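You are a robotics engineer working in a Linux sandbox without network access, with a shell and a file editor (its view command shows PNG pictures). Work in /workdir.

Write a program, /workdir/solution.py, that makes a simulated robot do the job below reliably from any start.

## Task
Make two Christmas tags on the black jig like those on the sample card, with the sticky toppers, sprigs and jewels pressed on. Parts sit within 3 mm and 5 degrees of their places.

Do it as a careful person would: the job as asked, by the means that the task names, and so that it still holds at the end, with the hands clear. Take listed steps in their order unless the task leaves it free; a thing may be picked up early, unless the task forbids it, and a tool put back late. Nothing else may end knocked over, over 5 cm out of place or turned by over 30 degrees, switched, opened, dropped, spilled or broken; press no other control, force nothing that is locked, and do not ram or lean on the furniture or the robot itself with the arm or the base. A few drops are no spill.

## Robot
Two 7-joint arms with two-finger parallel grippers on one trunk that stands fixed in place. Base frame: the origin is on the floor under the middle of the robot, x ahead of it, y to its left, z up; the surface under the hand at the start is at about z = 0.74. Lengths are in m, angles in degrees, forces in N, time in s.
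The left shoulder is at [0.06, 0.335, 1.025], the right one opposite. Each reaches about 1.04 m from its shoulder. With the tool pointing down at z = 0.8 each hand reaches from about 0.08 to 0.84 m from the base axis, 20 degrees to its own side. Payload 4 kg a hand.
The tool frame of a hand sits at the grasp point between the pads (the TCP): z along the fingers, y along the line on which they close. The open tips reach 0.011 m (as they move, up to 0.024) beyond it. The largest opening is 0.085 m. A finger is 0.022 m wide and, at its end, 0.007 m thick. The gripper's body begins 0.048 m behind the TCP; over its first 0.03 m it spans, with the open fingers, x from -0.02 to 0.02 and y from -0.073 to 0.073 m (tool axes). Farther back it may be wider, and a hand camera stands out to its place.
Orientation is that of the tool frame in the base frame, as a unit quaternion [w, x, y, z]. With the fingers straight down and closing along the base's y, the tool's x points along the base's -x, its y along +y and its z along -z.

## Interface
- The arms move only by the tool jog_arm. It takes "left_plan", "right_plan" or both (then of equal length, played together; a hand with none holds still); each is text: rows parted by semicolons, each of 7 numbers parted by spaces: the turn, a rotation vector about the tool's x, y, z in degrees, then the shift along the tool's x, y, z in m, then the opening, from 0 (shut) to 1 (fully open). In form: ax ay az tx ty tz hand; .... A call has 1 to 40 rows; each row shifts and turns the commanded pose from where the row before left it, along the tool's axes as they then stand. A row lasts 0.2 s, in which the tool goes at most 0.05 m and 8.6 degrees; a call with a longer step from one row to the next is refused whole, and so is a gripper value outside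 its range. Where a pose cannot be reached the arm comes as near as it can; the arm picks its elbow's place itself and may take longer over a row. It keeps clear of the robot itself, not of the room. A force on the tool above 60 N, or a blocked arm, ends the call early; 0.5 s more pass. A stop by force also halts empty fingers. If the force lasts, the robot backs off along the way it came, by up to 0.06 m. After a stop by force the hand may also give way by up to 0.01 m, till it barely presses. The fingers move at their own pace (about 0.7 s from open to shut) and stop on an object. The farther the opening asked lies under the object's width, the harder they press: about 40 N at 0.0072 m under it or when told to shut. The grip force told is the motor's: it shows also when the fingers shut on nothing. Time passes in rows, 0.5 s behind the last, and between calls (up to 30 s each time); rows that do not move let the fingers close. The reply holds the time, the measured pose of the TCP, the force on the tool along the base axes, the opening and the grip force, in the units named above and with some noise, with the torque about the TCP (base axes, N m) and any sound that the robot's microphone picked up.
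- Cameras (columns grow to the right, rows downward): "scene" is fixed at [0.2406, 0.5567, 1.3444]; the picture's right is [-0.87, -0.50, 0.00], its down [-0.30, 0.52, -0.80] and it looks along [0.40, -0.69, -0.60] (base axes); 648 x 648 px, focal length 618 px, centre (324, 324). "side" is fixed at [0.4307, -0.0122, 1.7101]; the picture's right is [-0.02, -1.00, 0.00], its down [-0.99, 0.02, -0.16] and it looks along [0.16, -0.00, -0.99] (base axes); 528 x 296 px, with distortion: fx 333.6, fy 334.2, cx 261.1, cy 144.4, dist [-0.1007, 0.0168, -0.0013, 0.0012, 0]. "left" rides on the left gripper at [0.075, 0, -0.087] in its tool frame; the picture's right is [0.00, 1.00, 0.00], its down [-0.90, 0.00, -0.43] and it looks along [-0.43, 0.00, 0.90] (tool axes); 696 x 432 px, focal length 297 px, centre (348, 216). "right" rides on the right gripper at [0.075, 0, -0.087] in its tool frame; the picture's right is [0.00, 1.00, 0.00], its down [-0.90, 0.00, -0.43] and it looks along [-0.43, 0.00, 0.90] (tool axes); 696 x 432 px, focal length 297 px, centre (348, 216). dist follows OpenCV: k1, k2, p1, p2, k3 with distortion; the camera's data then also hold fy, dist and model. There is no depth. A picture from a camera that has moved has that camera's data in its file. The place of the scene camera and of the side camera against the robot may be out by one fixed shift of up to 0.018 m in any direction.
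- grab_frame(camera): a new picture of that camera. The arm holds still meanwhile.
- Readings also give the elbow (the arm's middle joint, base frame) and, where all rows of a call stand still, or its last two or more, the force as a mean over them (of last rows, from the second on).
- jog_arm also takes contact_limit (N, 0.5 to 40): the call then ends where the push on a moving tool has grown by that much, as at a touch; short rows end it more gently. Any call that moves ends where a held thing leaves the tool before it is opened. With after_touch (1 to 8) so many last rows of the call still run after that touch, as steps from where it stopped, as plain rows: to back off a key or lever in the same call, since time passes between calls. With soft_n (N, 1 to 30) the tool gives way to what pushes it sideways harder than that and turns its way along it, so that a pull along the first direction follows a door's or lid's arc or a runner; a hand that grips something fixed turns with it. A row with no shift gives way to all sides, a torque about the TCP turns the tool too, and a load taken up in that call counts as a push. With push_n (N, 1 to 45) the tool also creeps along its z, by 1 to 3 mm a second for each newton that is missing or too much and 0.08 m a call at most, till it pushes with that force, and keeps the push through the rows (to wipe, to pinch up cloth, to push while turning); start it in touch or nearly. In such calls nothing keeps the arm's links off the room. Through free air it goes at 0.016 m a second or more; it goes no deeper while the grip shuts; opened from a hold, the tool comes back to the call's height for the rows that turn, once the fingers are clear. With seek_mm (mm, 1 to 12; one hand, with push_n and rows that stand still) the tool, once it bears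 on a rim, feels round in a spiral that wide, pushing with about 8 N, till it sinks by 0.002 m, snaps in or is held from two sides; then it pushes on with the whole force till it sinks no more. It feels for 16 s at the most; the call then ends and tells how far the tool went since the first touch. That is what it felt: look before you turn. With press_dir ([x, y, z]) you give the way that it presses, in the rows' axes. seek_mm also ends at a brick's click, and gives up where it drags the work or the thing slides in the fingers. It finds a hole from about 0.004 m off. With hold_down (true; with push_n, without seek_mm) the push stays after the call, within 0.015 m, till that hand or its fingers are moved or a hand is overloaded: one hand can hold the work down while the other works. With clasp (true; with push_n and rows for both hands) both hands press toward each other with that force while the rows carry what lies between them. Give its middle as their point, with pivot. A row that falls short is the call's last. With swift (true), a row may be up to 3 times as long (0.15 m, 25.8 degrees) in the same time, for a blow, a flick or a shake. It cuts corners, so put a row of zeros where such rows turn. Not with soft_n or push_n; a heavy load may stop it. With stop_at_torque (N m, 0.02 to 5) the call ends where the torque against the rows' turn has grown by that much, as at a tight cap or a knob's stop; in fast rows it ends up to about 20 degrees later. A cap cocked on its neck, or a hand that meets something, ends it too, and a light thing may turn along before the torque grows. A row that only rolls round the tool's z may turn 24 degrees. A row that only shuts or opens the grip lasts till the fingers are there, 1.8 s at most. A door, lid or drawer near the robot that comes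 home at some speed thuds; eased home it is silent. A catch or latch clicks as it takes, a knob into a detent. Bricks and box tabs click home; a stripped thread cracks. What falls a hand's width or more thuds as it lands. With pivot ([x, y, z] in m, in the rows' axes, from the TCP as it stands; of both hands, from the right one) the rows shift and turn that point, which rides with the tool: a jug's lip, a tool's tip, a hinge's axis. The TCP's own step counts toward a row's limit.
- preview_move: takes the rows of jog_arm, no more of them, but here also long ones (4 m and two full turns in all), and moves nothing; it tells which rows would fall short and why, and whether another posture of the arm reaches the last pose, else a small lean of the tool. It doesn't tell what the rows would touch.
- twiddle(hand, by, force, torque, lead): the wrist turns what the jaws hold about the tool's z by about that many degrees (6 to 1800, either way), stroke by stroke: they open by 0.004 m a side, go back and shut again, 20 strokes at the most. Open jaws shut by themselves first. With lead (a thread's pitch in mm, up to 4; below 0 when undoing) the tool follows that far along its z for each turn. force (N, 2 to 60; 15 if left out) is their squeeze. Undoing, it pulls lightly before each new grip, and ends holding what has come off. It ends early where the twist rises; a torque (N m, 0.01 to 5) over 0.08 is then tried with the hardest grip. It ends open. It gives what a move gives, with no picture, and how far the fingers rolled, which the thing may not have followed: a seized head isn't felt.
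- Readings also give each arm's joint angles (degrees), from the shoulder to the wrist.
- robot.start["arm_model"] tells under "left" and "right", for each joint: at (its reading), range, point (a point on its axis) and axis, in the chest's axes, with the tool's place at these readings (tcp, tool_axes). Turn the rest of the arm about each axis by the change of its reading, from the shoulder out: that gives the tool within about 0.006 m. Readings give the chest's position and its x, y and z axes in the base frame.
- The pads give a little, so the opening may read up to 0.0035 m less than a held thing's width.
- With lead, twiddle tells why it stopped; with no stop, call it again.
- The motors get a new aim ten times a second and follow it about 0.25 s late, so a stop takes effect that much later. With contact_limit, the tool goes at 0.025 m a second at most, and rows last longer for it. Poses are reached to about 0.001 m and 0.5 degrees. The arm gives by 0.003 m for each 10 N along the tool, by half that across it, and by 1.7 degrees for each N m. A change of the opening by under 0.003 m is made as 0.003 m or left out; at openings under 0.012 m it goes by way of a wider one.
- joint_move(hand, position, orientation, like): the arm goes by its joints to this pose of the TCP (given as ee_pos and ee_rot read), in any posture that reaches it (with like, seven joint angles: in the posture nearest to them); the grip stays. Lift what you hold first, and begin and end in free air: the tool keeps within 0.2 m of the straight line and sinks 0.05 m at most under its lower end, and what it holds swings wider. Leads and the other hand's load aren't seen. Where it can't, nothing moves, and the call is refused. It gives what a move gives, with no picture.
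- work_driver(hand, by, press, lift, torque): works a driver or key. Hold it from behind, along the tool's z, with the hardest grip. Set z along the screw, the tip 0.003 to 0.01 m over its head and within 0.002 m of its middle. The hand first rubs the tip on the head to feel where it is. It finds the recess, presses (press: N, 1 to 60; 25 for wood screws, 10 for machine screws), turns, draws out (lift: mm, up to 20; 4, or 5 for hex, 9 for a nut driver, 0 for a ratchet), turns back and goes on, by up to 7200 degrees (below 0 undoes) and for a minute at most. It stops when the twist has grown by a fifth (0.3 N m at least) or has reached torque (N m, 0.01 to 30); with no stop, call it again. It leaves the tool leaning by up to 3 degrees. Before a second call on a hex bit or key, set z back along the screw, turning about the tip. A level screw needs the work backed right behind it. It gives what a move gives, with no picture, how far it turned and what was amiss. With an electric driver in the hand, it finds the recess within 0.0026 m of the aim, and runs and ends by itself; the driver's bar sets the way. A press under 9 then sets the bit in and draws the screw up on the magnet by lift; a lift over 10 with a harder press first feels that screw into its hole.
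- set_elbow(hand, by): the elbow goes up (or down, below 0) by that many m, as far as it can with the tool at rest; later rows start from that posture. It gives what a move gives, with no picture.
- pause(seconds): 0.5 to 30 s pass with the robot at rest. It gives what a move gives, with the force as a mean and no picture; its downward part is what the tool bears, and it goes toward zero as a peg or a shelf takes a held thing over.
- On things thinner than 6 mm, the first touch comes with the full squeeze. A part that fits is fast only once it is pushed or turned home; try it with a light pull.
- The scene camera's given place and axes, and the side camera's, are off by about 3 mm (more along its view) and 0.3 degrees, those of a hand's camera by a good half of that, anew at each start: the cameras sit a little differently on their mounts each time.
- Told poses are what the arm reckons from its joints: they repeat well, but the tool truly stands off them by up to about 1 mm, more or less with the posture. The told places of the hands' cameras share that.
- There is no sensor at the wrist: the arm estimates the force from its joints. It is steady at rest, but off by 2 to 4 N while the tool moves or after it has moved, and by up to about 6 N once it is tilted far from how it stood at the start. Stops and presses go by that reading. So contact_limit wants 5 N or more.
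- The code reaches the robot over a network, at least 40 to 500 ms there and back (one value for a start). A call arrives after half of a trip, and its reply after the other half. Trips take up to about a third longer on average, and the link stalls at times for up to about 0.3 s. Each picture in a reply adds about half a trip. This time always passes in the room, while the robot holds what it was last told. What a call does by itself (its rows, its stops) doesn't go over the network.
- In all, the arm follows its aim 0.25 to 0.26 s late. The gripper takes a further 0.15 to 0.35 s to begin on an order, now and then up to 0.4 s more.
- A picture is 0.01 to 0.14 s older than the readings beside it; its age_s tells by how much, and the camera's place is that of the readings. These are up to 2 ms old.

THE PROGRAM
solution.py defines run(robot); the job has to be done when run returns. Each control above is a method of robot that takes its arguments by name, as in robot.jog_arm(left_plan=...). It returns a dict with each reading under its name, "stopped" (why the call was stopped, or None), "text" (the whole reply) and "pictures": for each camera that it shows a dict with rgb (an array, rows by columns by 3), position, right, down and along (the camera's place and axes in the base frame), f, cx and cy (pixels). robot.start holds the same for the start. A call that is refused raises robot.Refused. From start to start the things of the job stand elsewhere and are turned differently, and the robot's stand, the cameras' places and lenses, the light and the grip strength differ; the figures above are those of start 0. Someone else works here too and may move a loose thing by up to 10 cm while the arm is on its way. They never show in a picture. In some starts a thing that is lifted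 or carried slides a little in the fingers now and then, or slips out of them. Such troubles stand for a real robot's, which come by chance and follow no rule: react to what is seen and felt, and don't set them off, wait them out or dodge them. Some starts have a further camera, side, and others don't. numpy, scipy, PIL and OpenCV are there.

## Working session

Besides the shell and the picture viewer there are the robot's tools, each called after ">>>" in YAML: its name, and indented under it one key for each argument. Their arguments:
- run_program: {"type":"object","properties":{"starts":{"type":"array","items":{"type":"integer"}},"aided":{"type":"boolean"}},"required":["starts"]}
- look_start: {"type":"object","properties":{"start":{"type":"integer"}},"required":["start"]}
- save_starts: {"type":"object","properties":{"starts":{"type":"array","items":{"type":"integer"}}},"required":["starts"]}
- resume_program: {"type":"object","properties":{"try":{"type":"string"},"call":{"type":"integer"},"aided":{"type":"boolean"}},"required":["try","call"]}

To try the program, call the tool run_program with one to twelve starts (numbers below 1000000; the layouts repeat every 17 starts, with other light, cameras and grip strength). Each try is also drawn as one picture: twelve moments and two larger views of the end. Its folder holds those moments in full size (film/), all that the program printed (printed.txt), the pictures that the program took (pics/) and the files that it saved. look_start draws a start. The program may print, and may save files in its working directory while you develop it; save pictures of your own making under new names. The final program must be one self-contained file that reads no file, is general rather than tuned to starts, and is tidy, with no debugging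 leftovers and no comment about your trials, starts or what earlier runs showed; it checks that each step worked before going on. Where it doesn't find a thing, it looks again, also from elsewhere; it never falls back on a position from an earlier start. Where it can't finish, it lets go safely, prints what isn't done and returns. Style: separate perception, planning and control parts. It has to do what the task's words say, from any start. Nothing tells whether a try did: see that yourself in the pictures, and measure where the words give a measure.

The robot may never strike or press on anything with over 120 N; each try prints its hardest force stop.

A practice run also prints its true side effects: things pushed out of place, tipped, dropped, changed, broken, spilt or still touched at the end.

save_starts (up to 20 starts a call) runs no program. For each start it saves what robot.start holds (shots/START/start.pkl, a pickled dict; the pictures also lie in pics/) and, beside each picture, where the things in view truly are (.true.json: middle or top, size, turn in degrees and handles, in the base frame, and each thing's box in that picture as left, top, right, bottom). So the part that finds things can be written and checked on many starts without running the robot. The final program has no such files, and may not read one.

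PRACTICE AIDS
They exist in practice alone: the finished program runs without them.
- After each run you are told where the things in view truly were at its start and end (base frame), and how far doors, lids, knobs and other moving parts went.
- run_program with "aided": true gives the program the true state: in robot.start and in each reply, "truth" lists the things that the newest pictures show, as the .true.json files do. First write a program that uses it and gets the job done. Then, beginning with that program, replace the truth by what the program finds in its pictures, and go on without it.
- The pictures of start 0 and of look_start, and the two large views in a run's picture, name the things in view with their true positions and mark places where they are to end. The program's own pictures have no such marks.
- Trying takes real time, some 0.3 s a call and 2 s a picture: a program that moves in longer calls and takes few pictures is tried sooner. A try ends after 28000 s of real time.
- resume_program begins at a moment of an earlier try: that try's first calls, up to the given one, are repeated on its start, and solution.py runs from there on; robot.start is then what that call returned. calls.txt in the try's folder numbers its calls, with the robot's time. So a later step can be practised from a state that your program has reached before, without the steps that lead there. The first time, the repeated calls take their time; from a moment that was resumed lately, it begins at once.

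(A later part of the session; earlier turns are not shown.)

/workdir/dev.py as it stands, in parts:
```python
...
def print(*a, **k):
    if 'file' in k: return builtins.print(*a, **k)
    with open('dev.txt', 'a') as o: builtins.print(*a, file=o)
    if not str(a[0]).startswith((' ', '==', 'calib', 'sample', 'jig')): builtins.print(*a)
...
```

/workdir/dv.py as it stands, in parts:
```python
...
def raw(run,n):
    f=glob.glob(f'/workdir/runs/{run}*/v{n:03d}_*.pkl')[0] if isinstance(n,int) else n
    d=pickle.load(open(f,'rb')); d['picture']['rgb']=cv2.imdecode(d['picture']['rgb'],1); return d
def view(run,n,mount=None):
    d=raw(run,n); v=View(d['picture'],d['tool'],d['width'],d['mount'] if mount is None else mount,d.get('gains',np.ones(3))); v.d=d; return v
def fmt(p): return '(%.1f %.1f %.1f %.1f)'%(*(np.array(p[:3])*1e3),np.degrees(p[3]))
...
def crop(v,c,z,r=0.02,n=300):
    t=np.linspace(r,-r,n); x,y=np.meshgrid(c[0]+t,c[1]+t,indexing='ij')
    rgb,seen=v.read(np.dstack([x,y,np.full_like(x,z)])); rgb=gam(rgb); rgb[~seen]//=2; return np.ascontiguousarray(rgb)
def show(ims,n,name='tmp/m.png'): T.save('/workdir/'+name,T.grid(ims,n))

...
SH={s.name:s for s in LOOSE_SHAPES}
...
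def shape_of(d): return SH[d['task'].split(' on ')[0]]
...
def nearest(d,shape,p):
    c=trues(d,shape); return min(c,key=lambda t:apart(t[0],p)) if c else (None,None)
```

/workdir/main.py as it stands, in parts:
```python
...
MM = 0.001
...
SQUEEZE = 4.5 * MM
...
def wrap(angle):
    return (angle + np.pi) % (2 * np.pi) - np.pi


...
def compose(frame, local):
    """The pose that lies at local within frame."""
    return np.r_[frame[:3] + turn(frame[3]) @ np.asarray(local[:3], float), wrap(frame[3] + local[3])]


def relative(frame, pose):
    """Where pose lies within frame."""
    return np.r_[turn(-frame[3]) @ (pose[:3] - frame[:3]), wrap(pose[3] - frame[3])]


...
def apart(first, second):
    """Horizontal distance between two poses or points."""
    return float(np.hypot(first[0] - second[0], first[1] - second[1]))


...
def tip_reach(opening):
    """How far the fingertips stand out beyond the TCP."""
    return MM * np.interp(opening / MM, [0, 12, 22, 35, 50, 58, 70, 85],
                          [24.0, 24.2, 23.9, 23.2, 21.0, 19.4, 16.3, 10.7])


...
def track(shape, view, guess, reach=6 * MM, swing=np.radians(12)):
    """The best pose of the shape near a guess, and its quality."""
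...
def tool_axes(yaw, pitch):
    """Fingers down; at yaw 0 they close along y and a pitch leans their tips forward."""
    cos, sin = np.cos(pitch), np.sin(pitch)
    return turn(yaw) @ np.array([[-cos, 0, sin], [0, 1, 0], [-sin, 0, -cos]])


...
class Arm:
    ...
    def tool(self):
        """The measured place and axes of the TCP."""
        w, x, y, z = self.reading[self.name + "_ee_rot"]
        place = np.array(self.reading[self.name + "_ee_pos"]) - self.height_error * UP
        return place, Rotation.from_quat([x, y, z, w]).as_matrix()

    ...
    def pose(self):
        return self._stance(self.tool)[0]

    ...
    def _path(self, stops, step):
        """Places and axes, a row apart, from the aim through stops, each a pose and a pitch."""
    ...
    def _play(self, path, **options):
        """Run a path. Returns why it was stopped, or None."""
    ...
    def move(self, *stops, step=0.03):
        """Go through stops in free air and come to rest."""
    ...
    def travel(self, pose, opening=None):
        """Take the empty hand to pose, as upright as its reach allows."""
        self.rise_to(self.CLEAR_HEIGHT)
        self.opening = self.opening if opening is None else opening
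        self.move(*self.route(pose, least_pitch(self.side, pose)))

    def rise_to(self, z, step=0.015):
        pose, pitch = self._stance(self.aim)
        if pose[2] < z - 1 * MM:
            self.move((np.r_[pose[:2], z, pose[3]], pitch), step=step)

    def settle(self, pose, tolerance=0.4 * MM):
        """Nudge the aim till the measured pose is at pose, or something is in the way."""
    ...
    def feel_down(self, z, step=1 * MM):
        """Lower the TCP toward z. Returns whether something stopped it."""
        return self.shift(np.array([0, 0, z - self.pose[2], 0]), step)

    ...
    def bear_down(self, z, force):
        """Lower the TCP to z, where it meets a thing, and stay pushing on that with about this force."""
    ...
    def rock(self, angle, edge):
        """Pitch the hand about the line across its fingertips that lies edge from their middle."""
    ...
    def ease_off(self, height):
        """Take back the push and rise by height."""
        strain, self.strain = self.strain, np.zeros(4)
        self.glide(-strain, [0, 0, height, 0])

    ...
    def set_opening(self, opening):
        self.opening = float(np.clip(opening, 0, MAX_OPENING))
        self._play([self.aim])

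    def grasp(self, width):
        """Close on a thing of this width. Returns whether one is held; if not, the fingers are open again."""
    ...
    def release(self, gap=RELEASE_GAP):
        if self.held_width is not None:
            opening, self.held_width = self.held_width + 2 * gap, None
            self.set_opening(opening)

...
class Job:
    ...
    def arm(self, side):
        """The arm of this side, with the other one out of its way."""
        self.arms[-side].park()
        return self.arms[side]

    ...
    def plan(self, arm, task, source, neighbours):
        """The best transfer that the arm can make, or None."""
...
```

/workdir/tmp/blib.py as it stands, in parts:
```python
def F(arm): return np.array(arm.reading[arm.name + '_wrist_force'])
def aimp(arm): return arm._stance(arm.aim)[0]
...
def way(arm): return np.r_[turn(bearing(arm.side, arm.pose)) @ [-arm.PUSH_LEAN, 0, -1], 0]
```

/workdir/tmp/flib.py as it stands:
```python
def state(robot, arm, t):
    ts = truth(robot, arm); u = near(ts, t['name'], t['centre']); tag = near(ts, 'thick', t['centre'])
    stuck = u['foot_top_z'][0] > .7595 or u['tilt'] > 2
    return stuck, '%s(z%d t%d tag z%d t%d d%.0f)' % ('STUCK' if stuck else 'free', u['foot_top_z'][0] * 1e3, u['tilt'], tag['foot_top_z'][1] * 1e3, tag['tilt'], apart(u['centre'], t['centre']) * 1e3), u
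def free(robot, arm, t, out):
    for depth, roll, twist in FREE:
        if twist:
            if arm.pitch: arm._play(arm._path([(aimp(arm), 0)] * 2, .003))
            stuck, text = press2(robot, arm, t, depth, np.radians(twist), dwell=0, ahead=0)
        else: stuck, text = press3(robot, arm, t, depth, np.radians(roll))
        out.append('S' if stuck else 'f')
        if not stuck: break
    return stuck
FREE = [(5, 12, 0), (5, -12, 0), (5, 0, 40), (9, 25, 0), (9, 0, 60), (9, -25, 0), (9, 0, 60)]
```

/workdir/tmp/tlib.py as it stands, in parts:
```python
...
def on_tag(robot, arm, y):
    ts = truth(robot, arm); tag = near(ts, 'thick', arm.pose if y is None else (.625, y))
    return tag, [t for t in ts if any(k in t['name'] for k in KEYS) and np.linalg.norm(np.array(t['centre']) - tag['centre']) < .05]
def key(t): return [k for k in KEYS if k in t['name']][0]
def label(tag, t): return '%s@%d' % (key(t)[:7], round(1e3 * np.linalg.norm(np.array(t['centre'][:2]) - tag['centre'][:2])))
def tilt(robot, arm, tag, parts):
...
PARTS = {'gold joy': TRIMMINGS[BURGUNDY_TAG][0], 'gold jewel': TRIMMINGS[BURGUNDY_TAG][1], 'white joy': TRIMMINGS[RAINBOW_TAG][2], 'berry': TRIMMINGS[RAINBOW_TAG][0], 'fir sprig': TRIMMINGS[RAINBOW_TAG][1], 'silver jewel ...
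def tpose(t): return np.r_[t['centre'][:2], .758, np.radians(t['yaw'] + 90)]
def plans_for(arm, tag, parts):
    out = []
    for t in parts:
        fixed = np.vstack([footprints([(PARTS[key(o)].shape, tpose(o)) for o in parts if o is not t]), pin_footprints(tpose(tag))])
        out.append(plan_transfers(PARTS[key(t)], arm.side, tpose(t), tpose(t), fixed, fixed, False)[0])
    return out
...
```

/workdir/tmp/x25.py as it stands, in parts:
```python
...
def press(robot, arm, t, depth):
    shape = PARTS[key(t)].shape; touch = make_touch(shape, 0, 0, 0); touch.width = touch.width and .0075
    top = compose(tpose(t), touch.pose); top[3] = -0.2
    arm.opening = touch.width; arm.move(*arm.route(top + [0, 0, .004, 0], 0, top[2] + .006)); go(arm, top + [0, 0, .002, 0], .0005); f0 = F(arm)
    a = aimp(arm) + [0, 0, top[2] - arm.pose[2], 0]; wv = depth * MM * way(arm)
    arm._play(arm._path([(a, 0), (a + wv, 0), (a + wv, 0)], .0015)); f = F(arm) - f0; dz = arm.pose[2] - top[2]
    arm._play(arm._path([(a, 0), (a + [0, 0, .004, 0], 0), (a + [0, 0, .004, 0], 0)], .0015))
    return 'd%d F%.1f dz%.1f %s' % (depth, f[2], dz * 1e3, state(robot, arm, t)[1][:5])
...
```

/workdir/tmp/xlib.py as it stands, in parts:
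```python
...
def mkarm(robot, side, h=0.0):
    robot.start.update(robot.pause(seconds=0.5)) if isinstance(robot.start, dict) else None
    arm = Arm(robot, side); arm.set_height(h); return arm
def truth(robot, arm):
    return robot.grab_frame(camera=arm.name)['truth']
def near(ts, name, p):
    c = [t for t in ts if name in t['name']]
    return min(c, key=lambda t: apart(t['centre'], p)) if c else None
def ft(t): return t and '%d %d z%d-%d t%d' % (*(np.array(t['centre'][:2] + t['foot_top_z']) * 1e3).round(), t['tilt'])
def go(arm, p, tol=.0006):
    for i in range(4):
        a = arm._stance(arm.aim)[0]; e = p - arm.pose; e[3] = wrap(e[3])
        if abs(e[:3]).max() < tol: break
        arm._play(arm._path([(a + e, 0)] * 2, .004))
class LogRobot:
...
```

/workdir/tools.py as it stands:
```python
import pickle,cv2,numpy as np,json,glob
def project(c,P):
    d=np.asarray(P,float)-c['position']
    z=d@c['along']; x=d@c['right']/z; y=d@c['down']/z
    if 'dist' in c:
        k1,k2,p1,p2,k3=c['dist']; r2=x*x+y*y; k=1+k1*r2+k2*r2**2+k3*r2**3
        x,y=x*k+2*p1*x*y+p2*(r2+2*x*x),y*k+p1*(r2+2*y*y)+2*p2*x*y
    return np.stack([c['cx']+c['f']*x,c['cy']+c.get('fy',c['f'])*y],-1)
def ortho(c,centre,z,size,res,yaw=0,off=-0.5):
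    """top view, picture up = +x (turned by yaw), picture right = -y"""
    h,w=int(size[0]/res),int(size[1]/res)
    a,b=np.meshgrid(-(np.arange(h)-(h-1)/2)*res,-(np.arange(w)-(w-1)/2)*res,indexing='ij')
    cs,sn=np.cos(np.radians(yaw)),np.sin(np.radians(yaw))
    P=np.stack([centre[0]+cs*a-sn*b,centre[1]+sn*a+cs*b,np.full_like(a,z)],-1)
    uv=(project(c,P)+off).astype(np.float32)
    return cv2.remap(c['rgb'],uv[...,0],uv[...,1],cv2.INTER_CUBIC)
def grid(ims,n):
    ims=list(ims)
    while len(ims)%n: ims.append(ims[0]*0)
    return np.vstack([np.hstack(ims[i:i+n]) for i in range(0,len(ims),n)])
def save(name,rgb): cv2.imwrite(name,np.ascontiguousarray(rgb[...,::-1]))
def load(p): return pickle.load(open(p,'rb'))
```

```bash
cd /workdir && for d in runs/02[3-9]* runs/03[0-8]*; do echo "## $d $(wc -l < $d/printed.txt)"; head -14 $d/printed.txt | cut -c1-190; done | head -230
```

```text
## runs/023_start1 23
after run press top 622 -18 z762-767 t0 | tag 625 -17 z756-758 t0 [-0.4, -0.3, -0.4]
     drag 0.002 (-0.4 0.9 3.8 0.0) 625 -17 z756-758 t0 [-1.2, -1.3, -0.1]
press None clear 0.6 top 623 -17 z758-763 t0 | tag 625 -17 z756-758 t0 [-1.9, -0.3, 3.3]
     drag 0.002 (1.1 0.9 0.1 -0.1) 624 -17 z756-758 t0 [-1.7, -1.3, 3.1]
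press 13 clear 0.4 top 622 -18 z761-767 t1 | tag 624 -18 z756-758 t0 [-0.5, -0.5, -0.5]
     drag 0.002 (0.0 2.0 3.6 0.0) 624 -18 z756-758 t0 [-0.7, -0.5, -1.3]
press 13 clear 0.4 top 622 -17 z762-767 t0 | tag 624 -18 z760-763 t0 [-0.6, -1.0, -1.0]
     drag 0.002 (0.7 1.3 3.6 -0.0) 625 -17 z760-762 t0 [-0.5, -3.2, 0.4]
     drag 0.004 (0.6 1.6 3.8 -0.1) 625 -16 z760-762 t0 [-1.8, -5.8, 0.8]
     drag 0.006 (0.6 1.8 4.0 0.0) 625 -16 z760-763 t0 [-3.2, -7.9, 1.8]
press 13 clear 0.3 top 622 -17 z762-767 t0 | tag 624 -18 z760-762 t0 [-1.5, -0.5, -1.4]
     drag 0.002 (0.3 1.7 3.4 0.0) 625 -17 z760-762 t0 [-1.4, -1.4, -1.1]
     drag 0.004 (0.1 4.2 3.5 0.0) 625 -18 z756-758 t0 [-0.5, -1.5, -0.2]
press None clear 0.3 top 622 -17 z762-767 t0 | tag 625 -17 z756-758 t0 [0.4, -1.0, 0.1]
## runs/024_start1 12
('limit', 6, 1)  clear 2.0 slip 0.0 shear 2.4 k 2 dy 4.0
('limit', 9, 0.6)  clear 2.0 slip 0.1 shear 2.2 k 2 dy 4.0
('limit', 13, 0.6)  clear 1.8 slip 0.1 shear 18.8 k 9 dy 18.1
('rows', 3, 10) F [0.2 0.5 4.1] clear 2.3 slip 0.0 shear 11.6 k 6 dy 11.7
('rows', 5, 0) F [-0.8 -0.6  6.6] clear 1.6 slip 0.0 shear 0.0 k 2 dy 4.4
('rows', 5, 10) F [-1.8 -1.5  6.8] clear 1.3 slip 0.1 shear 8.6 k 4 dy 7.4
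('rows', 8, 0) F [-2.9 -2.  11.4] clear 2.1 slip 0.0 shear 15.8 k 7 dy 13.8
('rows', 8, 10) F [-2.7 -1.7 11.1] clear 1.3 slip 0.0 shear 13.4 k 6 dy 12.3
('rows', 11, 0) F [-2.8 -1.8 14.8] clear 1.8 slip 0.0 shear 13.0 k 6 dy 11.6
('rows', 11, 10) F [-4.1 -2.3 15.3] clear 1.5 slip 0.0 shear 1.4 k 2 dy 4.3
('limit', 13, 0.6)  clear 1.3 slip 0.1 shear 0.4 k 2 dy 4.5
('limit', 6, 1)  clear 1.8 slip 0.0 shear 7.8 k 4 dy 7.8
## runs/025_start1 16
A  shear 1.0 w 40.8
B z -0.5 shear 0.7 w 40.8
A  shear 0.6 w 40.8
B z -0.5 shear 1.2 w 40.8
A  shear 18.0 w 40.8
B z -0.5 shear 1.3 w 40.8
A  shear 2.1 w 40.8
B z -0.3 shear 1.1 w 40.8
A  shear 22.3 w 40.8
B z -0.3 shear 17.1 w 40.8
A  shear 2.1 w 40.8
B z -0.1 shear 0.7 w 40.8
A  shear 21.5 w 40.3
B z -0.7 shear 2.2 w 40.3
## runs/026_start1 18
depth 0 dwell 10 back 0.5 F [ 0. -0.  0.] clear 1.3 1.3 BOND 0.1
depth 1.5 dwell 10 back 0.5 F [-0.9 -0.4  3.6] clear 1.8 1.6 BOND 12.7
depth 2.5 dwell 10 back 0.5 F [ 0.  -0.7  3.5] clear 1.8 1.5 BOND 6.7
depth 4 dwell 10 back 0.5 F [-0.4 -1.   4.4] clear 1.8 1.6 BOND 0.0
depth 6 dwell 10 back 0.5 F [-3.1 -2.3  8.9] clear 0.9 1.6 BOND 0.0
depth 9 dwell 10 back 0.5 F [-2.8 -2.  12.4] clear 2.2 2.2 BOND 0.0
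depth 0 dwell 1 back 3 F [-0. -0.  0.] clear 0.3 0.3 BOND 0.0
depth 1.5 dwell 1 back 3 F [0.4 0.1 2.3] clear 1.7 1.6 BOND 1.5
depth 2.5 dwell 1 back 3 F [-0.3  0.   2.5] clear 1.3 1.5 BOND 0.1
depth 4 dwell 1 back 3 F [-1.6 -1.1  4.2] clear 1.7 1.4 BOND 3.8
depth 6 dwell 1 back 3 F [-1.8 -0.5  8.3] clear 1.4 1.3 BOND 1.4
depth 9 dwell 1 back 3 F [-3.9 -2.4 13.7] clear 1.1 1.0 BOND 0.8
depth 0 dwell 10 back 3 F [-0. -0.  0.] clear 1.0 1.0 -
depth 1.5 dwell 10 back 3 F [1.3 0.4 2.5] clear 2.1 2.0 -
## runs/027_start1 20
('rows', 4) F [ 0.5 -1.4  5.4] clear 1.7 1.7 BOND 10.2
('rows', 9) F [-3.  -2.9 11.5] clear 2.1 2.0 BOND 9.2
('limit', 13) F [-0.8 -0.5  0.8] clear 1.6 1.5 BOND 0.0
('limit', 6) F [0.  0.  0.4] clear 1.4 1.5 BOND 7.7
('rows', 4) F [-0.8 -0.5  5.5] clear 1.7 1.7 BOND 12.7
('rows', 9) F [-3.1 -3.3 12.5] clear 1.4 1.3 BOND 0.0
('limit', 13) F [-0.1 -0.3  0.4] clear 2.1 2.0 BOND 0.0
('limit', 6) F [ 0.1  0.3 -0.1] clear 1.6 1.6 BOND 2.3
('rows', 4) F [-2.3 -1.4  6.3] clear 2.0 2.0 BOND 6.3
('rows', 9) F [-2.4 -3.1 12.7] clear 1.3 1.2 BOND 0.0
('limit', 13) F [-0.7  0.1  0.3] clear 1.9 1.8 -
('limit', 6) F [-0.1  0.4  0.3] clear 1.9 1.9 BOND 1.3
('rows', 4) F [-0.8 -0.6  5.6] clear 1.6 1.6 BOND 1.7
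('rows', 9) F [-3.6 -2.3 12.9] clear 1.5 1.6 BOND 0.6
## runs/028_start1 4
(9, 0.25) F [-1.4 -1.  12.1] [0.2 0.1 0.2] moved [-0.1  0.2 -0.2] shear [-9.0, -9.0, -9.0, -9.0, -9.0]
(9, 0.4) F [ 1.7  1.3 10.8] [0.8 0.8 0.5] moved [-0.3 -0.  -0.2] shear [-9.0, -9.0, -9.0, -9.0, 0.0]
(6, 0.25) F [0.2 0.1 8.1] [0.2 0.3 0.2] moved [-0.   0.1 -0.1] shear [-9.0, -9.0, -9.0, -9.0, 8.4]
(4, 0.25) F [-0.6 -0.4  5.7] [0.1 0.1 0.1] moved [ 0.   0.1 -0. ] shear [-9.0, -9.0, -9.0, 0.0, 7.2]
## runs/029_start1 10
   gold joy F [-1.4 -1.5  9.6] 
   gold jewel F [-0.7  0.4 11.4] 
   gold jewel F [-0.6 -1.5 11.7] 
   gold jewel F [-0.1  0.2 11.7] 
KEPT 4 of 4 lost []
   white joy F [-0.4 -1.1 11.5] 
   fir sprig F [-0.2 -0.4 12.2] 
   berry F [-1.4  0.4 12.6] 
   silver jewel F [-1.5  1.6 13. ] 
KEPT 4 of 4 lost []
## runs/030_start3 26
   gold joy F [-0.4 -1.3 13. ] 
   gold jewel F [-0.9 -1.1 11. ] 
   gold jewel F [-0.8 -1.1 11.6] 
   gold jewel F [-1.8 -1.4 10.4] STUCK
   gold joy F [-2. -1. 14.] STUCK
   gold jewel F [ 0.   0.9 10.2] 
   gold jewel F [0.4 1.5 9.5] 
   gold jewel F [1.3 0.5 2.1] 
   gold joy F [-1.1 -2.3 12.6] 
   gold jewel F [-0.2  0.1  9.8] 
   gold jewel F [ 0.3 -0.8  8.9] 
   gold jewel F [ 0.9 -0.3  1.5] 
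KEPT 4 of 4 lost ['gold je@35']
   white joy F [-3.6  3.1 11.3] STUCK
## runs/031_start3 12
gold j 1/9 z-1.5 w45.9; gold j 1/10 z-1.5 w46.2; gold j 1/10 z-1.7 w46.2; gold j 1/10 z-1.1 w45.9
gold j 2/9 z-1.6 w45.9; gold j 2/11 z-1.8 w46.2; gold j 2/10 z-1.5 w46.2; gold j 2/9 z-1.0 w45.9
gold j 1/10 z-1.9 w46.2; gold j 2/10 z-1.6 w46.2; gold j 2/10 z-1.7 w46.2; gold j 1/10 z-0.9 w45.6
gold j 2/8 z-1.6 w45.9; gold j 2/9 z-1.5 w45.9; gold j 2/11 z-1.5 w46.2; gold j 2/9 z-1.6 w46.2
gold j 1/10 z-1.6 w45.9; gold j 2/11 z-1.5 w46.2; gold j 2/9 z-1.6 w45.9; gold j 1/9 z-1.4 w45.9
gold j 2/9 z-1.8 w45.9 STUCK
white  3/10 z-1.8 w46.2; fir sp 2/10 z-1.4 w46.2; berry 4/12 z-2.2 w47.3; silver 1/10 z-1.6 w46.9
white  2/7 z-1.7 w46.9; fir sp 4/9 z-1.8 w46.9; berry 2/11 z-1.6 w46.9; silver 2/10 z-2.0 w47.3
white  0/11 z-1.7 w46.2; fir sp 1/11 z-1.8 w46.9; berry 2/10 z-1.8 w46.9; silver 2/10 z-1.9 w46.9
white  1/11 z-1.5 w46.2; fir sp 3/10 z-1.3 w46.2; berry 2/11 z-2.1 w47.3; silver 1/10 z-1.2 w46.2
white  3/11 z-1.7 w46.9; fir sp 3/11 z-1.5 w46.9; berry 1/10 z-2.0 w47.3; silver 2/9 z-1.2 w46.2
white  4/10 z-1.6 w46.2; fir sp 6/8 z-1.6 w46.9; berry 3/9 z-2.0 w47.3; silver 3/10 z-1.8 w46.9 STUCK
## runs/032_start3 11
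gold j 3.8 z-0.7; gold j 7.2 z-0.5; gold j 6.0 z-0.5; gold j 4.1 z-0.3
gold j 6.8 z-0.5; gold j 5.6 z-0.6 STUCK
white  3.8 z-1.0; fir sp 6.5 z-0.5; berry 5.1 z-0.6; silver 4.3 z-0.4
white  3.9 z-0.9; fir sp 5.1 z-0.2; berry 4.5 z-0.5; silver 4.8 z-0.5
white  6.2 z-0.8; fir sp 4.0 z-0.2; berry 4.7 z-0.5; silver 5.7 z-0.4
white  2.8 z-0.8; fir sp 5.0 z-0.6; berry 7.8 z-0.6; silver 6.7 z-0.6
white  3.9 z-0.7; fir sp 4.6 z-0.5; berry 4.7 z-0.7; silver 5.1 z-0.5
white  5.7 z-0.9; fir sp 5.4 z-0.6; berry 5.7 z-0.5; silver 5.2 z-0.4
white  3.2 z-0.9; fir sp 2.3 z-0.4; berry 5.7 z-0.5; silver 4.5 z-0.6
white  3.8 z-0.9; fir sp 2.0 z-0.5; berry 5.2 z-0.3; silver 4.2 z-0.4
KEPT 4 of 4 lost []
## runs/033_start3 5
gold j 1/11 z-0.8 d0; gold j 1/11 z-0.6 d1; gold j 2/10 z-0.6 d0; gold j 1/11 z-0.3 d0
gold j 2/10 z-0.8 d0; gold j 1/11 z-0.6 d0; gold j 1/11 z-0.7 d0; gold j 3/12 z-0.4 d0
gold j 1/11 z-0.8 d0 STUCK
white  2/10 z-1.0 d0; fir sp 2/11 z-0.9 d0; berry 3/12 z-0.7 d2; silver 1/14 z-0.7 d2
white  1/11 z-0.9 d1; fir sp 4/10 z-0.9 d1; berry 2/13 z-1.0 d2; silver 2/10 z-0.8 d1 STUCK
## runs/034_start3 3
open6 4 2/7.3 c1.6; 2/8.4 c1.0; 2/6.9 c1.4; 1/4.1 c0.6 | tilt 72 lost ['gold jo@4', 'gold je@32', 'gold je@34'] z0.758
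it slipped from the fingers
it slipped from the fingers
## runs/035_start3 7
4 gold j 14 STUCK(tag z763 t2) d0/0 -> gold j 7 STUCK(tag z763 t3) d1/1 -> gold j 6 STUCK(tag z758 t0) d1/4 -> gold j 6 STUCK(tag z763 t2) d1/5 -> gold j 7 d1/9 -> tilt 72 lost [] z0.758
14 gold j 14 STUCK(tag z763 t3) d0/0 -> gold j 8 STUCK(tag z762 t2) d0/0 -> gold j 8 STUCK(tag z762 t2) d0/0 -> gold j 5 STUCK(tag z758 t0) d1/-1 -> gold j 8 STUCK(tag z763 t3) d1/0
presses 14
1 white  16 STUCK(tag z767 t9) d1/1 -> white  8 d0/-1 -> tilt 72 lost ['silver @35'] z0.758
2 white  14 STUCK(tag z766 t4) d1/0 -> white  6 d1/0 -> tilt 72 lost [] z0.758
3 white  14 STUCK(tag z765 t4) d1/0 -> white  6 STUCK(tag z758 t0) d3/-5 -> white  6 d2/-5 -> tilt 72 lost [] z0.758
presses 12
## runs/036_start3 8
3 gold jew 16 STUCK(z761 t5 tag z763 t5) d1/1 -> gold jew 6 d1/1
7 gold jew 15 STUCK(z761 t3 tag z763 t3) d1/0 -> gold jew 8 STUCK(z761 t13 tag z758 t0) d0/-2 -> gold jew 8 STUCK(z761 t14 tag z758 t0) d1/2 -> gold jew 12 STUCK(z761 t12 tag z758 t0) d0/8 -
presses 7
10 silver j 16 STUCK(z761 t3 tag z763 t3) d2/-1 -> silver j 4 d1/-1
12 silver j 14 STUCK(z761 t6 tag z763 t6) d0/1 -> silver j 6 STUCK(z759 t21 tag z758 t0) d1/-2 -> silver j 5 STUCK(z762 t3 tag z763 t3) d1/4 -> silver j 10 d1/5
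13 white jo 15 STUCK(z758 t9 tag z767 t9) d0/0 -> white jo 7 d1/0
presses 18
KEPT 4 of 4 lost []
## runs/037_start3 13
9 gold joy 0 STUCK(z762 t0 tag z762 t0) d0/1 -> gold joy 0 d1/0
27 gold jew 0 STUCK(z762 t0 tag z758 t0) d1/0 -> gold jew 0 STUCK(z760 t12 tag z758 t0) d1/-8 -> gold jew 0 STUCK(z762 t3 tag z764 t3) d2/-7 -> gold j 7 STUCK(tag z763 t5) d3/-5 -> gold jew 
56 gold jew 0 STUCK(z761 t2 tag z763 t3) d1/-2 -> gold jew 0 STUCK(z762 t3 tag z763 t3) d1/-1 -> gold jew 0 d21/0
58 gold jew 0 STUCK(z762 t3 tag z763 t3) d1/-1 -> gold jew 0 STUCK(z761 t12 tag z758 t0) d1/-4 -> gold jew 0 STUCK(z762 t3 tag z763 t3) d0/-3 -> gold j 8 STUCK(tag z762 t2) d1/-3 -> gold jew
63 gold jew 0 STUCK(z762 t3 tag z764 t3) d1/0 -> gold jew 0 STUCK(z760 t12 tag z758 t0) d1/1 -> gold jew 0 STUCK(z761 t12 tag z758 t0) d1/-1 -> gold j 6 STUCK(tag z758 t0) d2/-2 -> gold jew 
90 gold jew 0 STUCK(z762 t3 tag z763 t3) d1/0 -> gold jew 0 STUCK(z760 t17 tag z758 t0) d1/2 -> gold jew 0 STUCK(z762 t2 tag z763 t3) d1/3 -> gold j 6 d1/1
presses 100
KEPT 4 of 4 lost []
8 silver j 0 STUCK(z762 t7 tag z758 t0) d3/-2 -> silver j 0 STUCK(z760 t14 tag z758 t0) d1/11 -> silver j 0 STUCK(z761 t5 tag z763 t5) d2/13 -> silver 6 d2/13
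20 silver j 0 STUCK(z762 t3 tag z763 t3) d1/-1 -> silver j 0 STUCK(z760 t18 tag z758 t0) d1/6 -> silver j 0 STUCK(z761 t15 tag z758 t0) d3/1 -> silver 5 STUCK(tag z763 t5) d3/3 -> silver j 0
42 silver j 0 STUCK(z761 t5 tag z763 t5) d1/1 -> silver j 0 STUCK(z761 t5 tag z762 t5) d1/1 -> silver j 0 STUCK(z762 t6 tag z764 t6) d0/1 -> silver 5 STUCK(tag z758 t0) d1/-4 -> silver j 0 d
presses 50
KEPT 4 of 4 lost []
## runs/038_start3 10
17 gold jew 0 STUCK(z762 t4 tag z763 t4) d0/0 -> open F[0.1 0.3 0.2] STUCK(z758 t8 tag z758 t0 d8) -> STUCK(z758 t24 tag z758 t0 d9) -> S -> S -> f
20 gold jew 0 STUCK(z761 t5 tag z764 t5) d1/0 -> slide 2.2/-0.6 4.6/0.2 6.1/0.2 8.0/0.5 10.7/0.5 free(z759 t1 tag z758 t0 d10) -> STUCK(z763 t1 tag z758 t0 d10) -> S -> S -> S -> S -> f
30 gold jew 0 STUCK(z762 t3 tag z763 t3) d1/0 -> open F[ 0.3 -0.1  0.6] STUCK(z758 t11 tag z758 t0 d8) -> STUCK(z761 t11 tag z758 t0 d9) -> f
31 gold jew 0 STUCK(z760 t14 tag z768 t14) d2/-211 -> slide 2.2/-1.1 4.7/-0.9 7.0/-1.6 8.6/-1.8 10.8/-0.9 STUCK(z759 t13 tag z766 t13 d2) -> STUCK(z759 t13 tag z766 t13 d2) -> S -> S -> S ->
presses 31
2 silver j 0 STUCK(z761 t3 tag z763 t3) d0/0 -> open F[-1.8  0.6  1.1] STUCK(z758 t4 tag z758 t0 d8) -> STUCK(z762 t1 tag z758 t0 d8) -> S -> S -> f
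7 silver j 0 STUCK(z762 t4 tag z763 t4) d1/0 -> slide 2.0/1.5 3.9/-0.6 6.1/1.3 8.4/0.0 10.0/-1.7 free(z758 t0 tag z758 t0 d1) -> free(z758 t0 tag z758 t0 d1)
14 silver j 0 STUCK(z761 t4 tag z762 t4) d1/0 -> open F[-0.5 -0.7 -0.8] free(z758 t0 tag z758 t0 d7) -> STUCK(z758 t18 tag z758 t0 d9) -> S -> S -> S -> f
23 silver j 0 STUCK(z761 t4 tag z763 t4) d1/0 -> slide 1.5/-2.2 3.8/-2.0 6.5/-1.6 8.0/-3.6 10.0/-2.8 STUCK(z758 t6 tag z758 t0 d10) -> STUCK(z762 t0 tag z758 t0 d10) -> S -> f
presses 24
```

```bash
cd /workdir && cat > tmp/s2.py <<'E'
from dv import *
import main
for run,ns in (('041_start5',(78,83,88,95,100,105,110,116)),):
  for n in ns:
    d=raw(run,n); sh=shape_of(d); tag=SH[d['task'].split(' on the ')[1]]
    out=[]
    for k in range(4):
        v=view(run,n+k); tp=nearest(v.d,tag,v.tool[0])[0]; tp[2]=.756
        p,q=track(tag,v,tp,reach=2*MM,swing=.03)
        pp=nearest(v.d,sh,v.tool[0])[0]; pp[2]=.758
        p2,q2=track(sh,v,pp,reach=2*MM,swing=.05)
        out.append('%s %.2f | %s %.2f'%(fmt(p),q,fmt(p2),q2))
    print(d['task']); print('  '+'\n  '.join(out))
ims=[crop(view('041_start5',n),(.52,-.018),.7634,.035,450) for n in (116,117,118,119)]
ims+=[crop(view('041_start5',n),(.555,-.004),.762,.02,450) for n in (105,106,107,108)]
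show(ims,4)
E
./py tmp/s2.py
```

```text
silver jewel on the rainbow tag
  (524.2 69.4 756.0 0.2) 0.98 | (493.4 50.4 758.0 145.0) 0.91
  (523.8 69.4 756.0 0.0) 0.99 | (493.0 50.1 758.0 144.0) 0.17
  (523.9 69.7 756.0 0.2) 0.99 | (493.2 50.4 758.0 145.0) 0.17
  (524.2 69.8 756.0 0.2) 0.97 | (493.2 50.7 758.0 145.0) 1.00
white topper on the rainbow tag
  (524.2 69.4 756.0 0.1) 0.99 | (520.7 69.4 758.0 -0.1) 0.75
  (524.2 69.3 756.0 0.0) 1.00 | (521.0 69.8 758.0 1.5) 0.28
  (523.9 69.3 756.0 0.0) 1.00 | (520.0 69.2 758.0 -0.4) 0.34
  (524.0 69.3 756.0 0.1) 0.99 | (520.7 69.2 758.0 -0.1) 0.78
fir sprig on the rainbow tag
  (524.3 69.6 756.0 -0.1) 0.97 | (555.4 72.5 758.0 7.8) 0.92
  (524.8 69.1 756.0 -0.1) 0.99 | (556.2 71.8 758.0 6.1) 0.42
  (524.4 69.1 756.0 -0.1) 1.00 | (555.5 72.0 758.0 7.8) 0.58
  (524.3 69.4 756.0 0.0) 0.98 | (555.4 72.3 758.0 7.8) 0.92
berry sprig on the rainbow tag
  (524.8 68.9 756.0 0.2) 0.99 | (484.2 76.9 758.0 0.6) 0.89
  (524.5 69.2 756.0 0.1) 0.98 | (483.5 76.8 758.0 1.8) 0.19
  (524.6 69.4 756.0 -0.1) 0.99 | (483.9 77.2 758.0 0.4) 0.37
  (524.3 69.6 756.0 0.0) 0.99 | (483.8 77.2 758.0 0.2) 0.89
gold jewel on the burgundy tag
  (523.7 -19.3 756.0 -0.4) 0.98 | (495.9 -35.6 758.0 1.0) 0.78
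  (523.6 -19.0 756.0 -0.3) 0.97 | (495.2 -34.9 758.0 2.0) 0.55
  (523.9 -19.2 756.0 -0.5) 0.97 | (495.2 -34.9 758.0 2.0) 0.50
  (523.6 -19.0 756.0 -0.4) 0.98 | (495.7 -35.3 758.0 2.0) 0.75
gold jewel on the burgundy tag
  (524.0 -18.8 756.0 -0.1) 0.96 | (555.1 -4.1 758.0 1.0) 0.70
  (523.6 -18.8 756.0 0.0) 0.91 | (554.4 -3.4 758.0 1.0) 0.45
  (523.9 -18.6 756.0 -0.2) 0.94 | (555.2 -3.6 758.0 1.0) 0.48
  (523.9 -18.7 756.0 0.1) 0.94 | (554.9 -4.1 758.0 1.0) 0.70
gold jewel on the burgundy tag
  (523.8 -18.8 756.0 0.0) 0.97 | (485.0 -12.0 758.0 0.0) 0.86
  (523.5 -18.7 756.0 0.5) 0.95 | (484.2 -11.3 758.0 0.0) 0.47
  (523.4 -18.8 756.0 0.4) 0.98 | (484.2 -11.5 758.0 0.0) 0.38
  (523.8 -18.6 756.0 0.0) 0.97 | (484.9 -11.8 758.0 0.0) 0.69
gold topper on the burgundy tag
  (523.8 -18.8 756.0 -0.2) 0.92 | (519.3 -18.0 758.0 -2.0) 0.74
  (523.6 -18.3 756.0 -0.1) 0.96 | (519.3 -17.8 758.0 -0.9) 0.29
  (524.1 -18.2 756.0 -0.4) 0.95 | (519.4 -17.8 758.0 -2.3) 0.36
  (523.8 -18.5 756.0 -0.2) 0.92 | (519.4 -17.8 758.0 -2.0) 0.75
```

View /workdir/tmp/m.png

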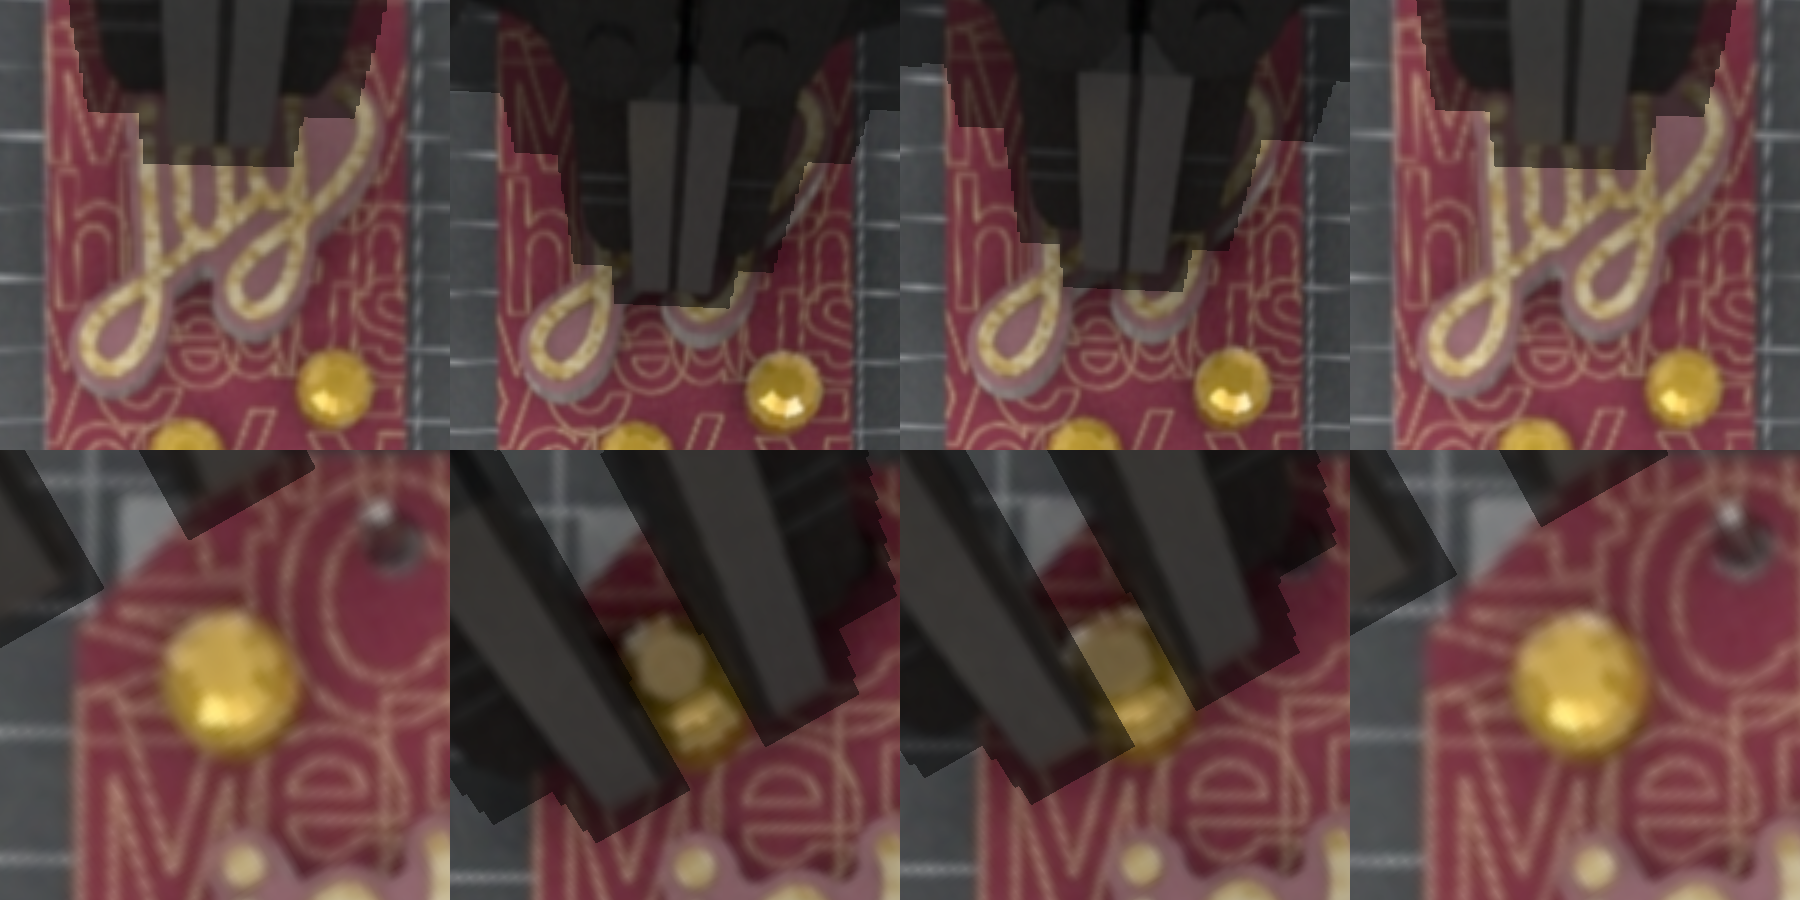

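```bash
cd /workdir && sed -n '/^def bonded/,/^def run/p' tmp/x25.py | head -n -1 > tmp/plib.py && cat > tmp/x26.py <<'E'
H = (0.0001, 0.0004)
def run(robot):
    robot = LogRobot(robot); arm = mkarm(robot, -1, H[0]); arm.PUSH_LEAN = .28
    arm.travel(np.array([.54, -.017, .86, 0])); tag, parts = on_tag(robot, arm, None)
    for t in parts:
        if label(tag, t) in ('gold jo@4', 'gold jo@3', 'gold je@34', 'gold je@35', 'gold je@33', 'gold je@32') and t['centre'][0] > .51: print(label(tag, t), press(robot, arm, t, 4))
    arm.rise_to(.83); tag, now = on_tag(robot, arm, None); tilt(robot, arm, tag, now)
E
cat main.py tmp/xlib.py tmp/blib.py tmp/tlib.py tmp/flib.py tmp/plib.py tmp/x26.py > solution.py; ./py -c "import solution"
```

```text
(no output)
```

>>> resume_program:
  try: "041_start5"
  call: 438
  aided: true

```text
start 5: the program ran to its end; ended at 759 s after 25 calls; force stops 0; side effects: joy burgundy is still touched; picture: runs/043_start5/film.png
truly, at the start (base frame, m): thick rainbow tag middle [0.59, 0.241, 0.763], turned -84.0 degrees; white joy topper middle [0.444, 0.192, 0.765], turned -84.0 degrees; fir sprig middle [0.632, 0.173, 0.765], turned -84.0 degrees; berry sprig middle [0.577, 0.166, 0.765], turned -84.0 degrees; silver jewel middle [0.523, 0.16, 0.765], turned -84.0 degrees; thick burgundy tag middle [0.613, -0.202, 0.763], turned -85.0 degrees; gold joy topper middle [0.461, -0.182, 0.765], turned -85.0 degrees; gold jewel middle [0.641, -0.126, 0.765], turned -85.0 degrees; gold jewel middle [0.586, -0.131, 0.765], turned -85.0 degrees; gold jewel middle [0.532, -0.136, 0.765], turned -85.0 degrees; letter s block middle [0.495, -0.29, 0.752], turned -85.0 degrees; burgundy trimmings board middle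 [0.545, -0.175, 0.751], turned -85.0 degrees; letter x block middle [0.575, -0.29, 0.752], turned -93.0 degrees; letter r block middle [0.495, -0.355, 0.752], turned -88.0 degrees; red wedge middle [0.575, -0.355, 0.75], turned -90.0 degrees; letter e block middle [0.655, -0.29, 0.752], turned -95.0 degrees
truly, at the end (base frame, m): thick rainbow tag middle [0.524, 0.069, 0.757], turned -90.0 degrees; white joy topper middle [0.521, 0.069, 0.761], turned -90.0 degrees; fir sprig middle [0.555, 0.072, 0.761], turned -82.0 degrees; berry sprig middle [0.484, 0.077, 0.761], turned -90.0 degrees; silver jewel middle [0.493, 0.05, 0.761], turned 55.0 degrees; thick burgundy tag middle [0.421, -0.3, 0.935], turned -90.0 degrees; gold joy topper middle [0.417, -0.3, 0.939], turned -91.0 degrees; gold jewel middle [0.381, -0.293, 0.94], turned -90.0 degrees; gold jewel middle [0.452, -0.285, 0.939], turned -89.0 degrees; gold jewel middle [0.392, -0.317, 0.94], turned -89.0 degrees; letter s block middle [0.495, -0.29, 0.752], turned -85.0 degrees; letter r block middle [0.495, -0.355, 0.752], turned -88.0 degrees; red album page middle [0.509, 0.38, 0.757], turned -90.0 degrees; red wedge middle [0.575, -0.355, 0.75], turned -90.0 degrees; burgundy trimmings board middle [0.545, -0.174, 0.751], turned -85.0 degrees; gold album cover middle [0.595, 0.38, 0.757], turned -90.0 degrees
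gold jo@4 d4 F5.6 dz-1.0 free(
gold je@34 d4 F3.6 dz-0.8 free(
KEPT 4 of 4 lost []
```

```bash
cd /workdir && cat > tmp/x27.py <<'E'
H = (0.0001, 0.0004)
def run(robot):
    robot = LogRobot(robot); arm = mkarm(robot, -1, H[0]); arm.PUSH_LEAN = .28
    arm.travel(np.array([.54, -.017, .86, 0])); tag, parts = on_tag(robot, arm, None)
    arm.rise_to(.83); tag, now = on_tag(robot, arm, None); tilt(robot, arm, tag, now)
E
cat main.py tmp/xlib.py tmp/blib.py tmp/tlib.py tmp/flib.py tmp/plib.py tmp/x27.py > solution.py; ./py -c "import solution"
```

```text
(no output)
```

>>> resume_program:
  try: "041_start5"
  call: 438
  aided: true

```text
start 5: the program ran to its end; ended at 742 s after 13 calls; force stops 0; side effects: joy burgundy is still touched; picture: runs/044_start5/film.png
truly, at the start (base frame, m): thick rainbow tag middle [0.59, 0.241, 0.763], turned -84.0 degrees; white joy topper middle [0.444, 0.192, 0.765], turned -84.0 degrees; fir sprig middle [0.632, 0.173, 0.765], turned -84.0 degrees; berry sprig middle [0.577, 0.166, 0.765], turned -84.0 degrees; silver jewel middle [0.523, 0.16, 0.765], turned -84.0 degrees; thick burgundy tag middle [0.613, -0.202, 0.763], turned -85.0 degrees; gold joy topper middle [0.461, -0.182, 0.765], turned -85.0 degrees; gold jewel middle [0.641, -0.126, 0.765], turned -85.0 degrees; gold jewel middle [0.586, -0.131, 0.765], turned -85.0 degrees; gold jewel middle [0.532, -0.136, 0.765], turned -85.0 degrees; letter s block middle [0.495, -0.29, 0.752], turned -85.0 degrees; burgundy trimmings board middle [0.545, -0.175, 0.751], turned -85.0 degrees; letter x block middle [0.575, -0.29, 0.752], turned -93.0 degrees; letter r block middle [0.495, -0.355, 0.752], turned -88.0 degrees; red wedge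 middle [0.575, -0.355, 0.75], turned -90.0 degrees; letter e block middle [0.655, -0.29, 0.752], turned -95.0 degrees
truly, at the end (base frame, m): thick rainbow tag middle [0.524, 0.069, 0.757], turned -90.0 degrees; white joy topper middle [0.521, 0.069, 0.761], turned -90.0 degrees; fir sprig middle [0.555, 0.072, 0.761], turned -82.0 degrees; berry sprig middle [0.484, 0.077, 0.761], turned -90.0 degrees; silver jewel middle [0.493, 0.05, 0.761], turned 55.0 degrees; thick burgundy tag middle [0.42, -0.3, 0.937], turned -89.0 degrees; gold joy topper middle [0.399, -0.294, 0.941], turned -77.0 degrees; gold jewel middle [0.38, -0.294, 0.942], turned -89.0 degrees; gold jewel middle [0.751, -0.193, 0.743], turned 4.0 degrees; gold jewel middle [0.392, -0.318, 0.941], turned -88.0 degrees; letter s block middle [0.495, -0.29, 0.752], turned -85.0 degrees; letter r block middle [0.495, -0.355, 0.752], turned -88.0 degrees; red album page middle [0.509, 0.38, 0.757], turned -90.0 degrees; red wedge middle [0.575, -0.355, 0.75], turned -90.0 degrees; burgundy trimmings board middle [0.545, -0.174, 0.751], turned -85.0 degrees; gold album cover middle [0.595, 0.38, 0.757], turned -90.0 degrees
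KEPT 3 of 4 lost ['gold jo@4']
```

```bash
cd /workdir && cat > tmp/qlib.py <<'E'
import collections
def zpose(t): return np.r_[t['centre'][:2], ZT[0], np.radians(t['yaw'] + 90)]
ZT = [.742]
def to_table(robot, arm, tag, where):
    tcp = np.r_[tag['centre'][:2], .756 + .0005 + tip_reach(.058), np.radians(tag['yaw'] + 90)]
    arm.travel(tcp + [0, 0, .03, 0], .064); arm.feel_down(tcp[2], step=.003); arm.settle(tcp, .0004); arm.grasp(.058)
    arm.move((tcp + [0, 0, .03, 0], 0), step=.004); arm.move((np.r_[where, tcp[2] + .03, 0], 0), (np.r_[where, tcp[2] - .008, 0], 0))
    arm.feel_down(tcp[2] - .022); arm.release(); arm.rise_to(.82); arm.move((aimp(arm), 0))
def play(arm, stops, step=.004, hold=1):
    path = arm._path([s if isinstance(s, tuple) else (s, 0) for s in stops], step); arm._play(path + path[-1:] * hold)
def hop(arm, p, opening, z):
    arm.opening = opening; a = aimp(arm)
    play(arm, ([np.r_[a[:2], z, a[3]]] if a[2] < z - .001 else []) + [np.r_[p[:2], z, p[3]], p], .015)
def grip_test(robot, arm, t, plan):
    g = plan.grip; pose = zpose(t)
    if 'jewel' in t['name']: pose[3] += 2 * np.pi / 10 * np.round(wrap(plan.yaw - pose[3]) / (2 * np.pi / 10))
    tcp = compose(pose, g.pose); w = g.width
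    arm.opening = arm.opening; a = aimp(arm); play(arm, [np.r_[a[:2], max(a[2], tcp[2] + .011), a[3]]], .01, 0)
    hop(arm, tcp + [0, 0, .008, 0], w + .005, tcp[2] + .011); go(arm, tcp + [0, 0, .008, 0], .0008); go(arm, tcp + [0, 0, .0003, 0], .0005)
    arm.set_opening(w - SQUEEZE); p0 = arm.pose; go(arm, p0 + [0, 0, .004, 0], .0012)
    ts = truth(robot, arm); tag = near(ts, 'thick', t['centre']); u = near(ts, t['name'], t['centre'])
    return tag['foot_top_z'][1] > ZT[0] + .0015, u['foot_top_z'][0] > ZT[0] + .0015, p0
def put_back(arm, p0, w):
    go(arm, p0 + [0, 0, .0005, 0], .0005); arm.set_opening(w + .0036); play(arm, [aimp(arm) + [0, 0, .011, 0]], .005, 0)
def peel(robot, arm, t, p0):
    for angle in (9, -9, 15, -15):
        go(arm, p0 + [0, 0, .002, 0], .0008); a = aimp(arm); piv = np.array([0, 0, .025])
        at = lambda r: (a + np.r_[(tool_axes(a[3], 0) - tool_axes(a[3], r)) @ piv, 0], r)
        play(arm, [at(np.radians(angle) * s) for s in (.5, 1, 1, .5, 0)] + [a + [0, 0, .003, 0]], .005)
        tag = near(truth(robot, arm), 'thick', t['centre'])
        if tag['foot_top_z'][1] < ZT[0] + .0012: return True
    return False
def vpress(robot, arm, t, yaw, profile, opening=.0075):
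    """profile: depths in mm, each with the step in mm and rows of rest."""
    shape = PARTS[key(t)].shape; jewel = 'jewel' in t['name']; opening = opening * jewel
    h = np.interp(opening / 2, *shape.profile[:0:-1].T) if jewel else shape.height
    top = np.r_[t['centre'][:2], ZT[0] + h + tip_reach(opening), yaw]
    hop(arm, top + [0, 0, .004, 0], opening, top[2] + .006); go(arm, top + [0, 0, .002, 0], .0006); f0 = F(arm)
    a = aimp(arm) + [0, 0, top[2] - arm.pose[2], 0]; wv = MM * way(arm); play(arm, [a], .0015, 0) if False else None
    first, fs = True, []
    for depth, step, rest in profile:
        play(arm, ([a] if first else []) + [a + depth * wv if depth >= 0 else a - [0, 0, depth * MM, 0]], step * MM, rest); first = False; fs.append(round((F(arm) - f0)[2], 1))
    return fs, arm.width
E
cat > tmp/x28.py <<'E'
H = (0.0001, 0.0004)
PROFILES = {'A': [(5, 1.5, 6), (0, 1.5, 0), (-4.5, 1.5, 1)], 'B': [(3.5, 1.5, 1), (0, 1.5, 0), (-4.5, 1.5, 1)], 'C': [(8, 1.5, 6), (0, 1.5, 0), (-4.5, 1.5, 1)]}
def run(robot):
    robot = LogRobot(robot); arm = mkarm(robot, -1, H[0]); arm.PUSH_LEAN = .28; count = collections.Counter()
    arm.travel(np.array([.54, -.017, .86, 0])); tag, parts = on_tag(robot, arm, None); plans = plans_for(arm, tag, parts)
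    for p, t in zip(plans, parts): p.yaw = tpose(t)[3] + p.spin
    places = [relative(tpose(tag), tpose(t)) for t in parts]
    to_table(robot, arm, tag, (.385, -.04)); tag, now = on_tag(robot, arm, None); print(ft(tag), len(now)); ZT[0] = tag['foot_top_z'][1]
    state_ = [None] * 4; log = open('detail.txt', 'a')
    for r in range(36):
        name = 'ABC'[r % 3]; arm.rise_to(.80); tag, now = on_tag(robot, arm, None)
        for k in range(4):
            ts = truth(robot, arm); tag = near(ts, 'thick', arm.pose); t = near(ts, parts[k]['name'], compose(zpose(tag), places[k]))
            if t is None or t['tilt'] > 2 or apart(t['centre'], compose(zpose(tag), places[k])) > .006: print('lost', k, r, ft(t)); print(sorted(count.items())); return
            fs, w = vpress(robot, arm, t, -.2, PROFILES[name]); u = near(truth(robot, arm), t['name'], t['centre'])
            if u['foot_top_z'][0] > ZT[0] + .0015 or u['tilt'] > 2:
                count[name, key(t)[5:], 'CLING'] += 1; print('CLING', r, k, fs, w, file=log, flush=True)
                for roll in (15, -15, 24, -24, 15, -15):
                    a = aimp(arm); z = ZT[0] + PARTS[key(t)].shape.height + .024; arm.opening = 0; arm.bear_down(z, 7); arm.rock(np.radians(roll), .003 if k else .011); arm.ease_off(.005)
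                    u = near(truth(robot, arm), t['name'], t['centre']); play(arm, [a + [0, 0, .001, 0]])
                    if u['foot_top_z'][0] < ZT[0] + .0015 and u['tilt'] < 2: break
                state_[k] = None; continue
            ok, up, p0 = grip_test(robot, arm, u, plans[k]); count[name, key(t)[5:], 'was %s' % state_[k], ok if up else 'nogrip'] += 1
            print(r, name, k, state_[k], ok, up, fs, w, file=log, flush=True); state_[k] = ok
            if ok and (r // 3) % 2: state_[k] = not peel(robot, arm, u, p0)
            put_back(arm, p0, plans[k].grip.width)
    for item in sorted(count.items(), key=str): print(*item)
E
cat main.py tmp/xlib.py tmp/blib.py tmp/tlib.py tmp/flib.py tmp/qlib.py tmp/x28.py > solution.py; ./py -c "import solution"
```

```text
(no output)
```

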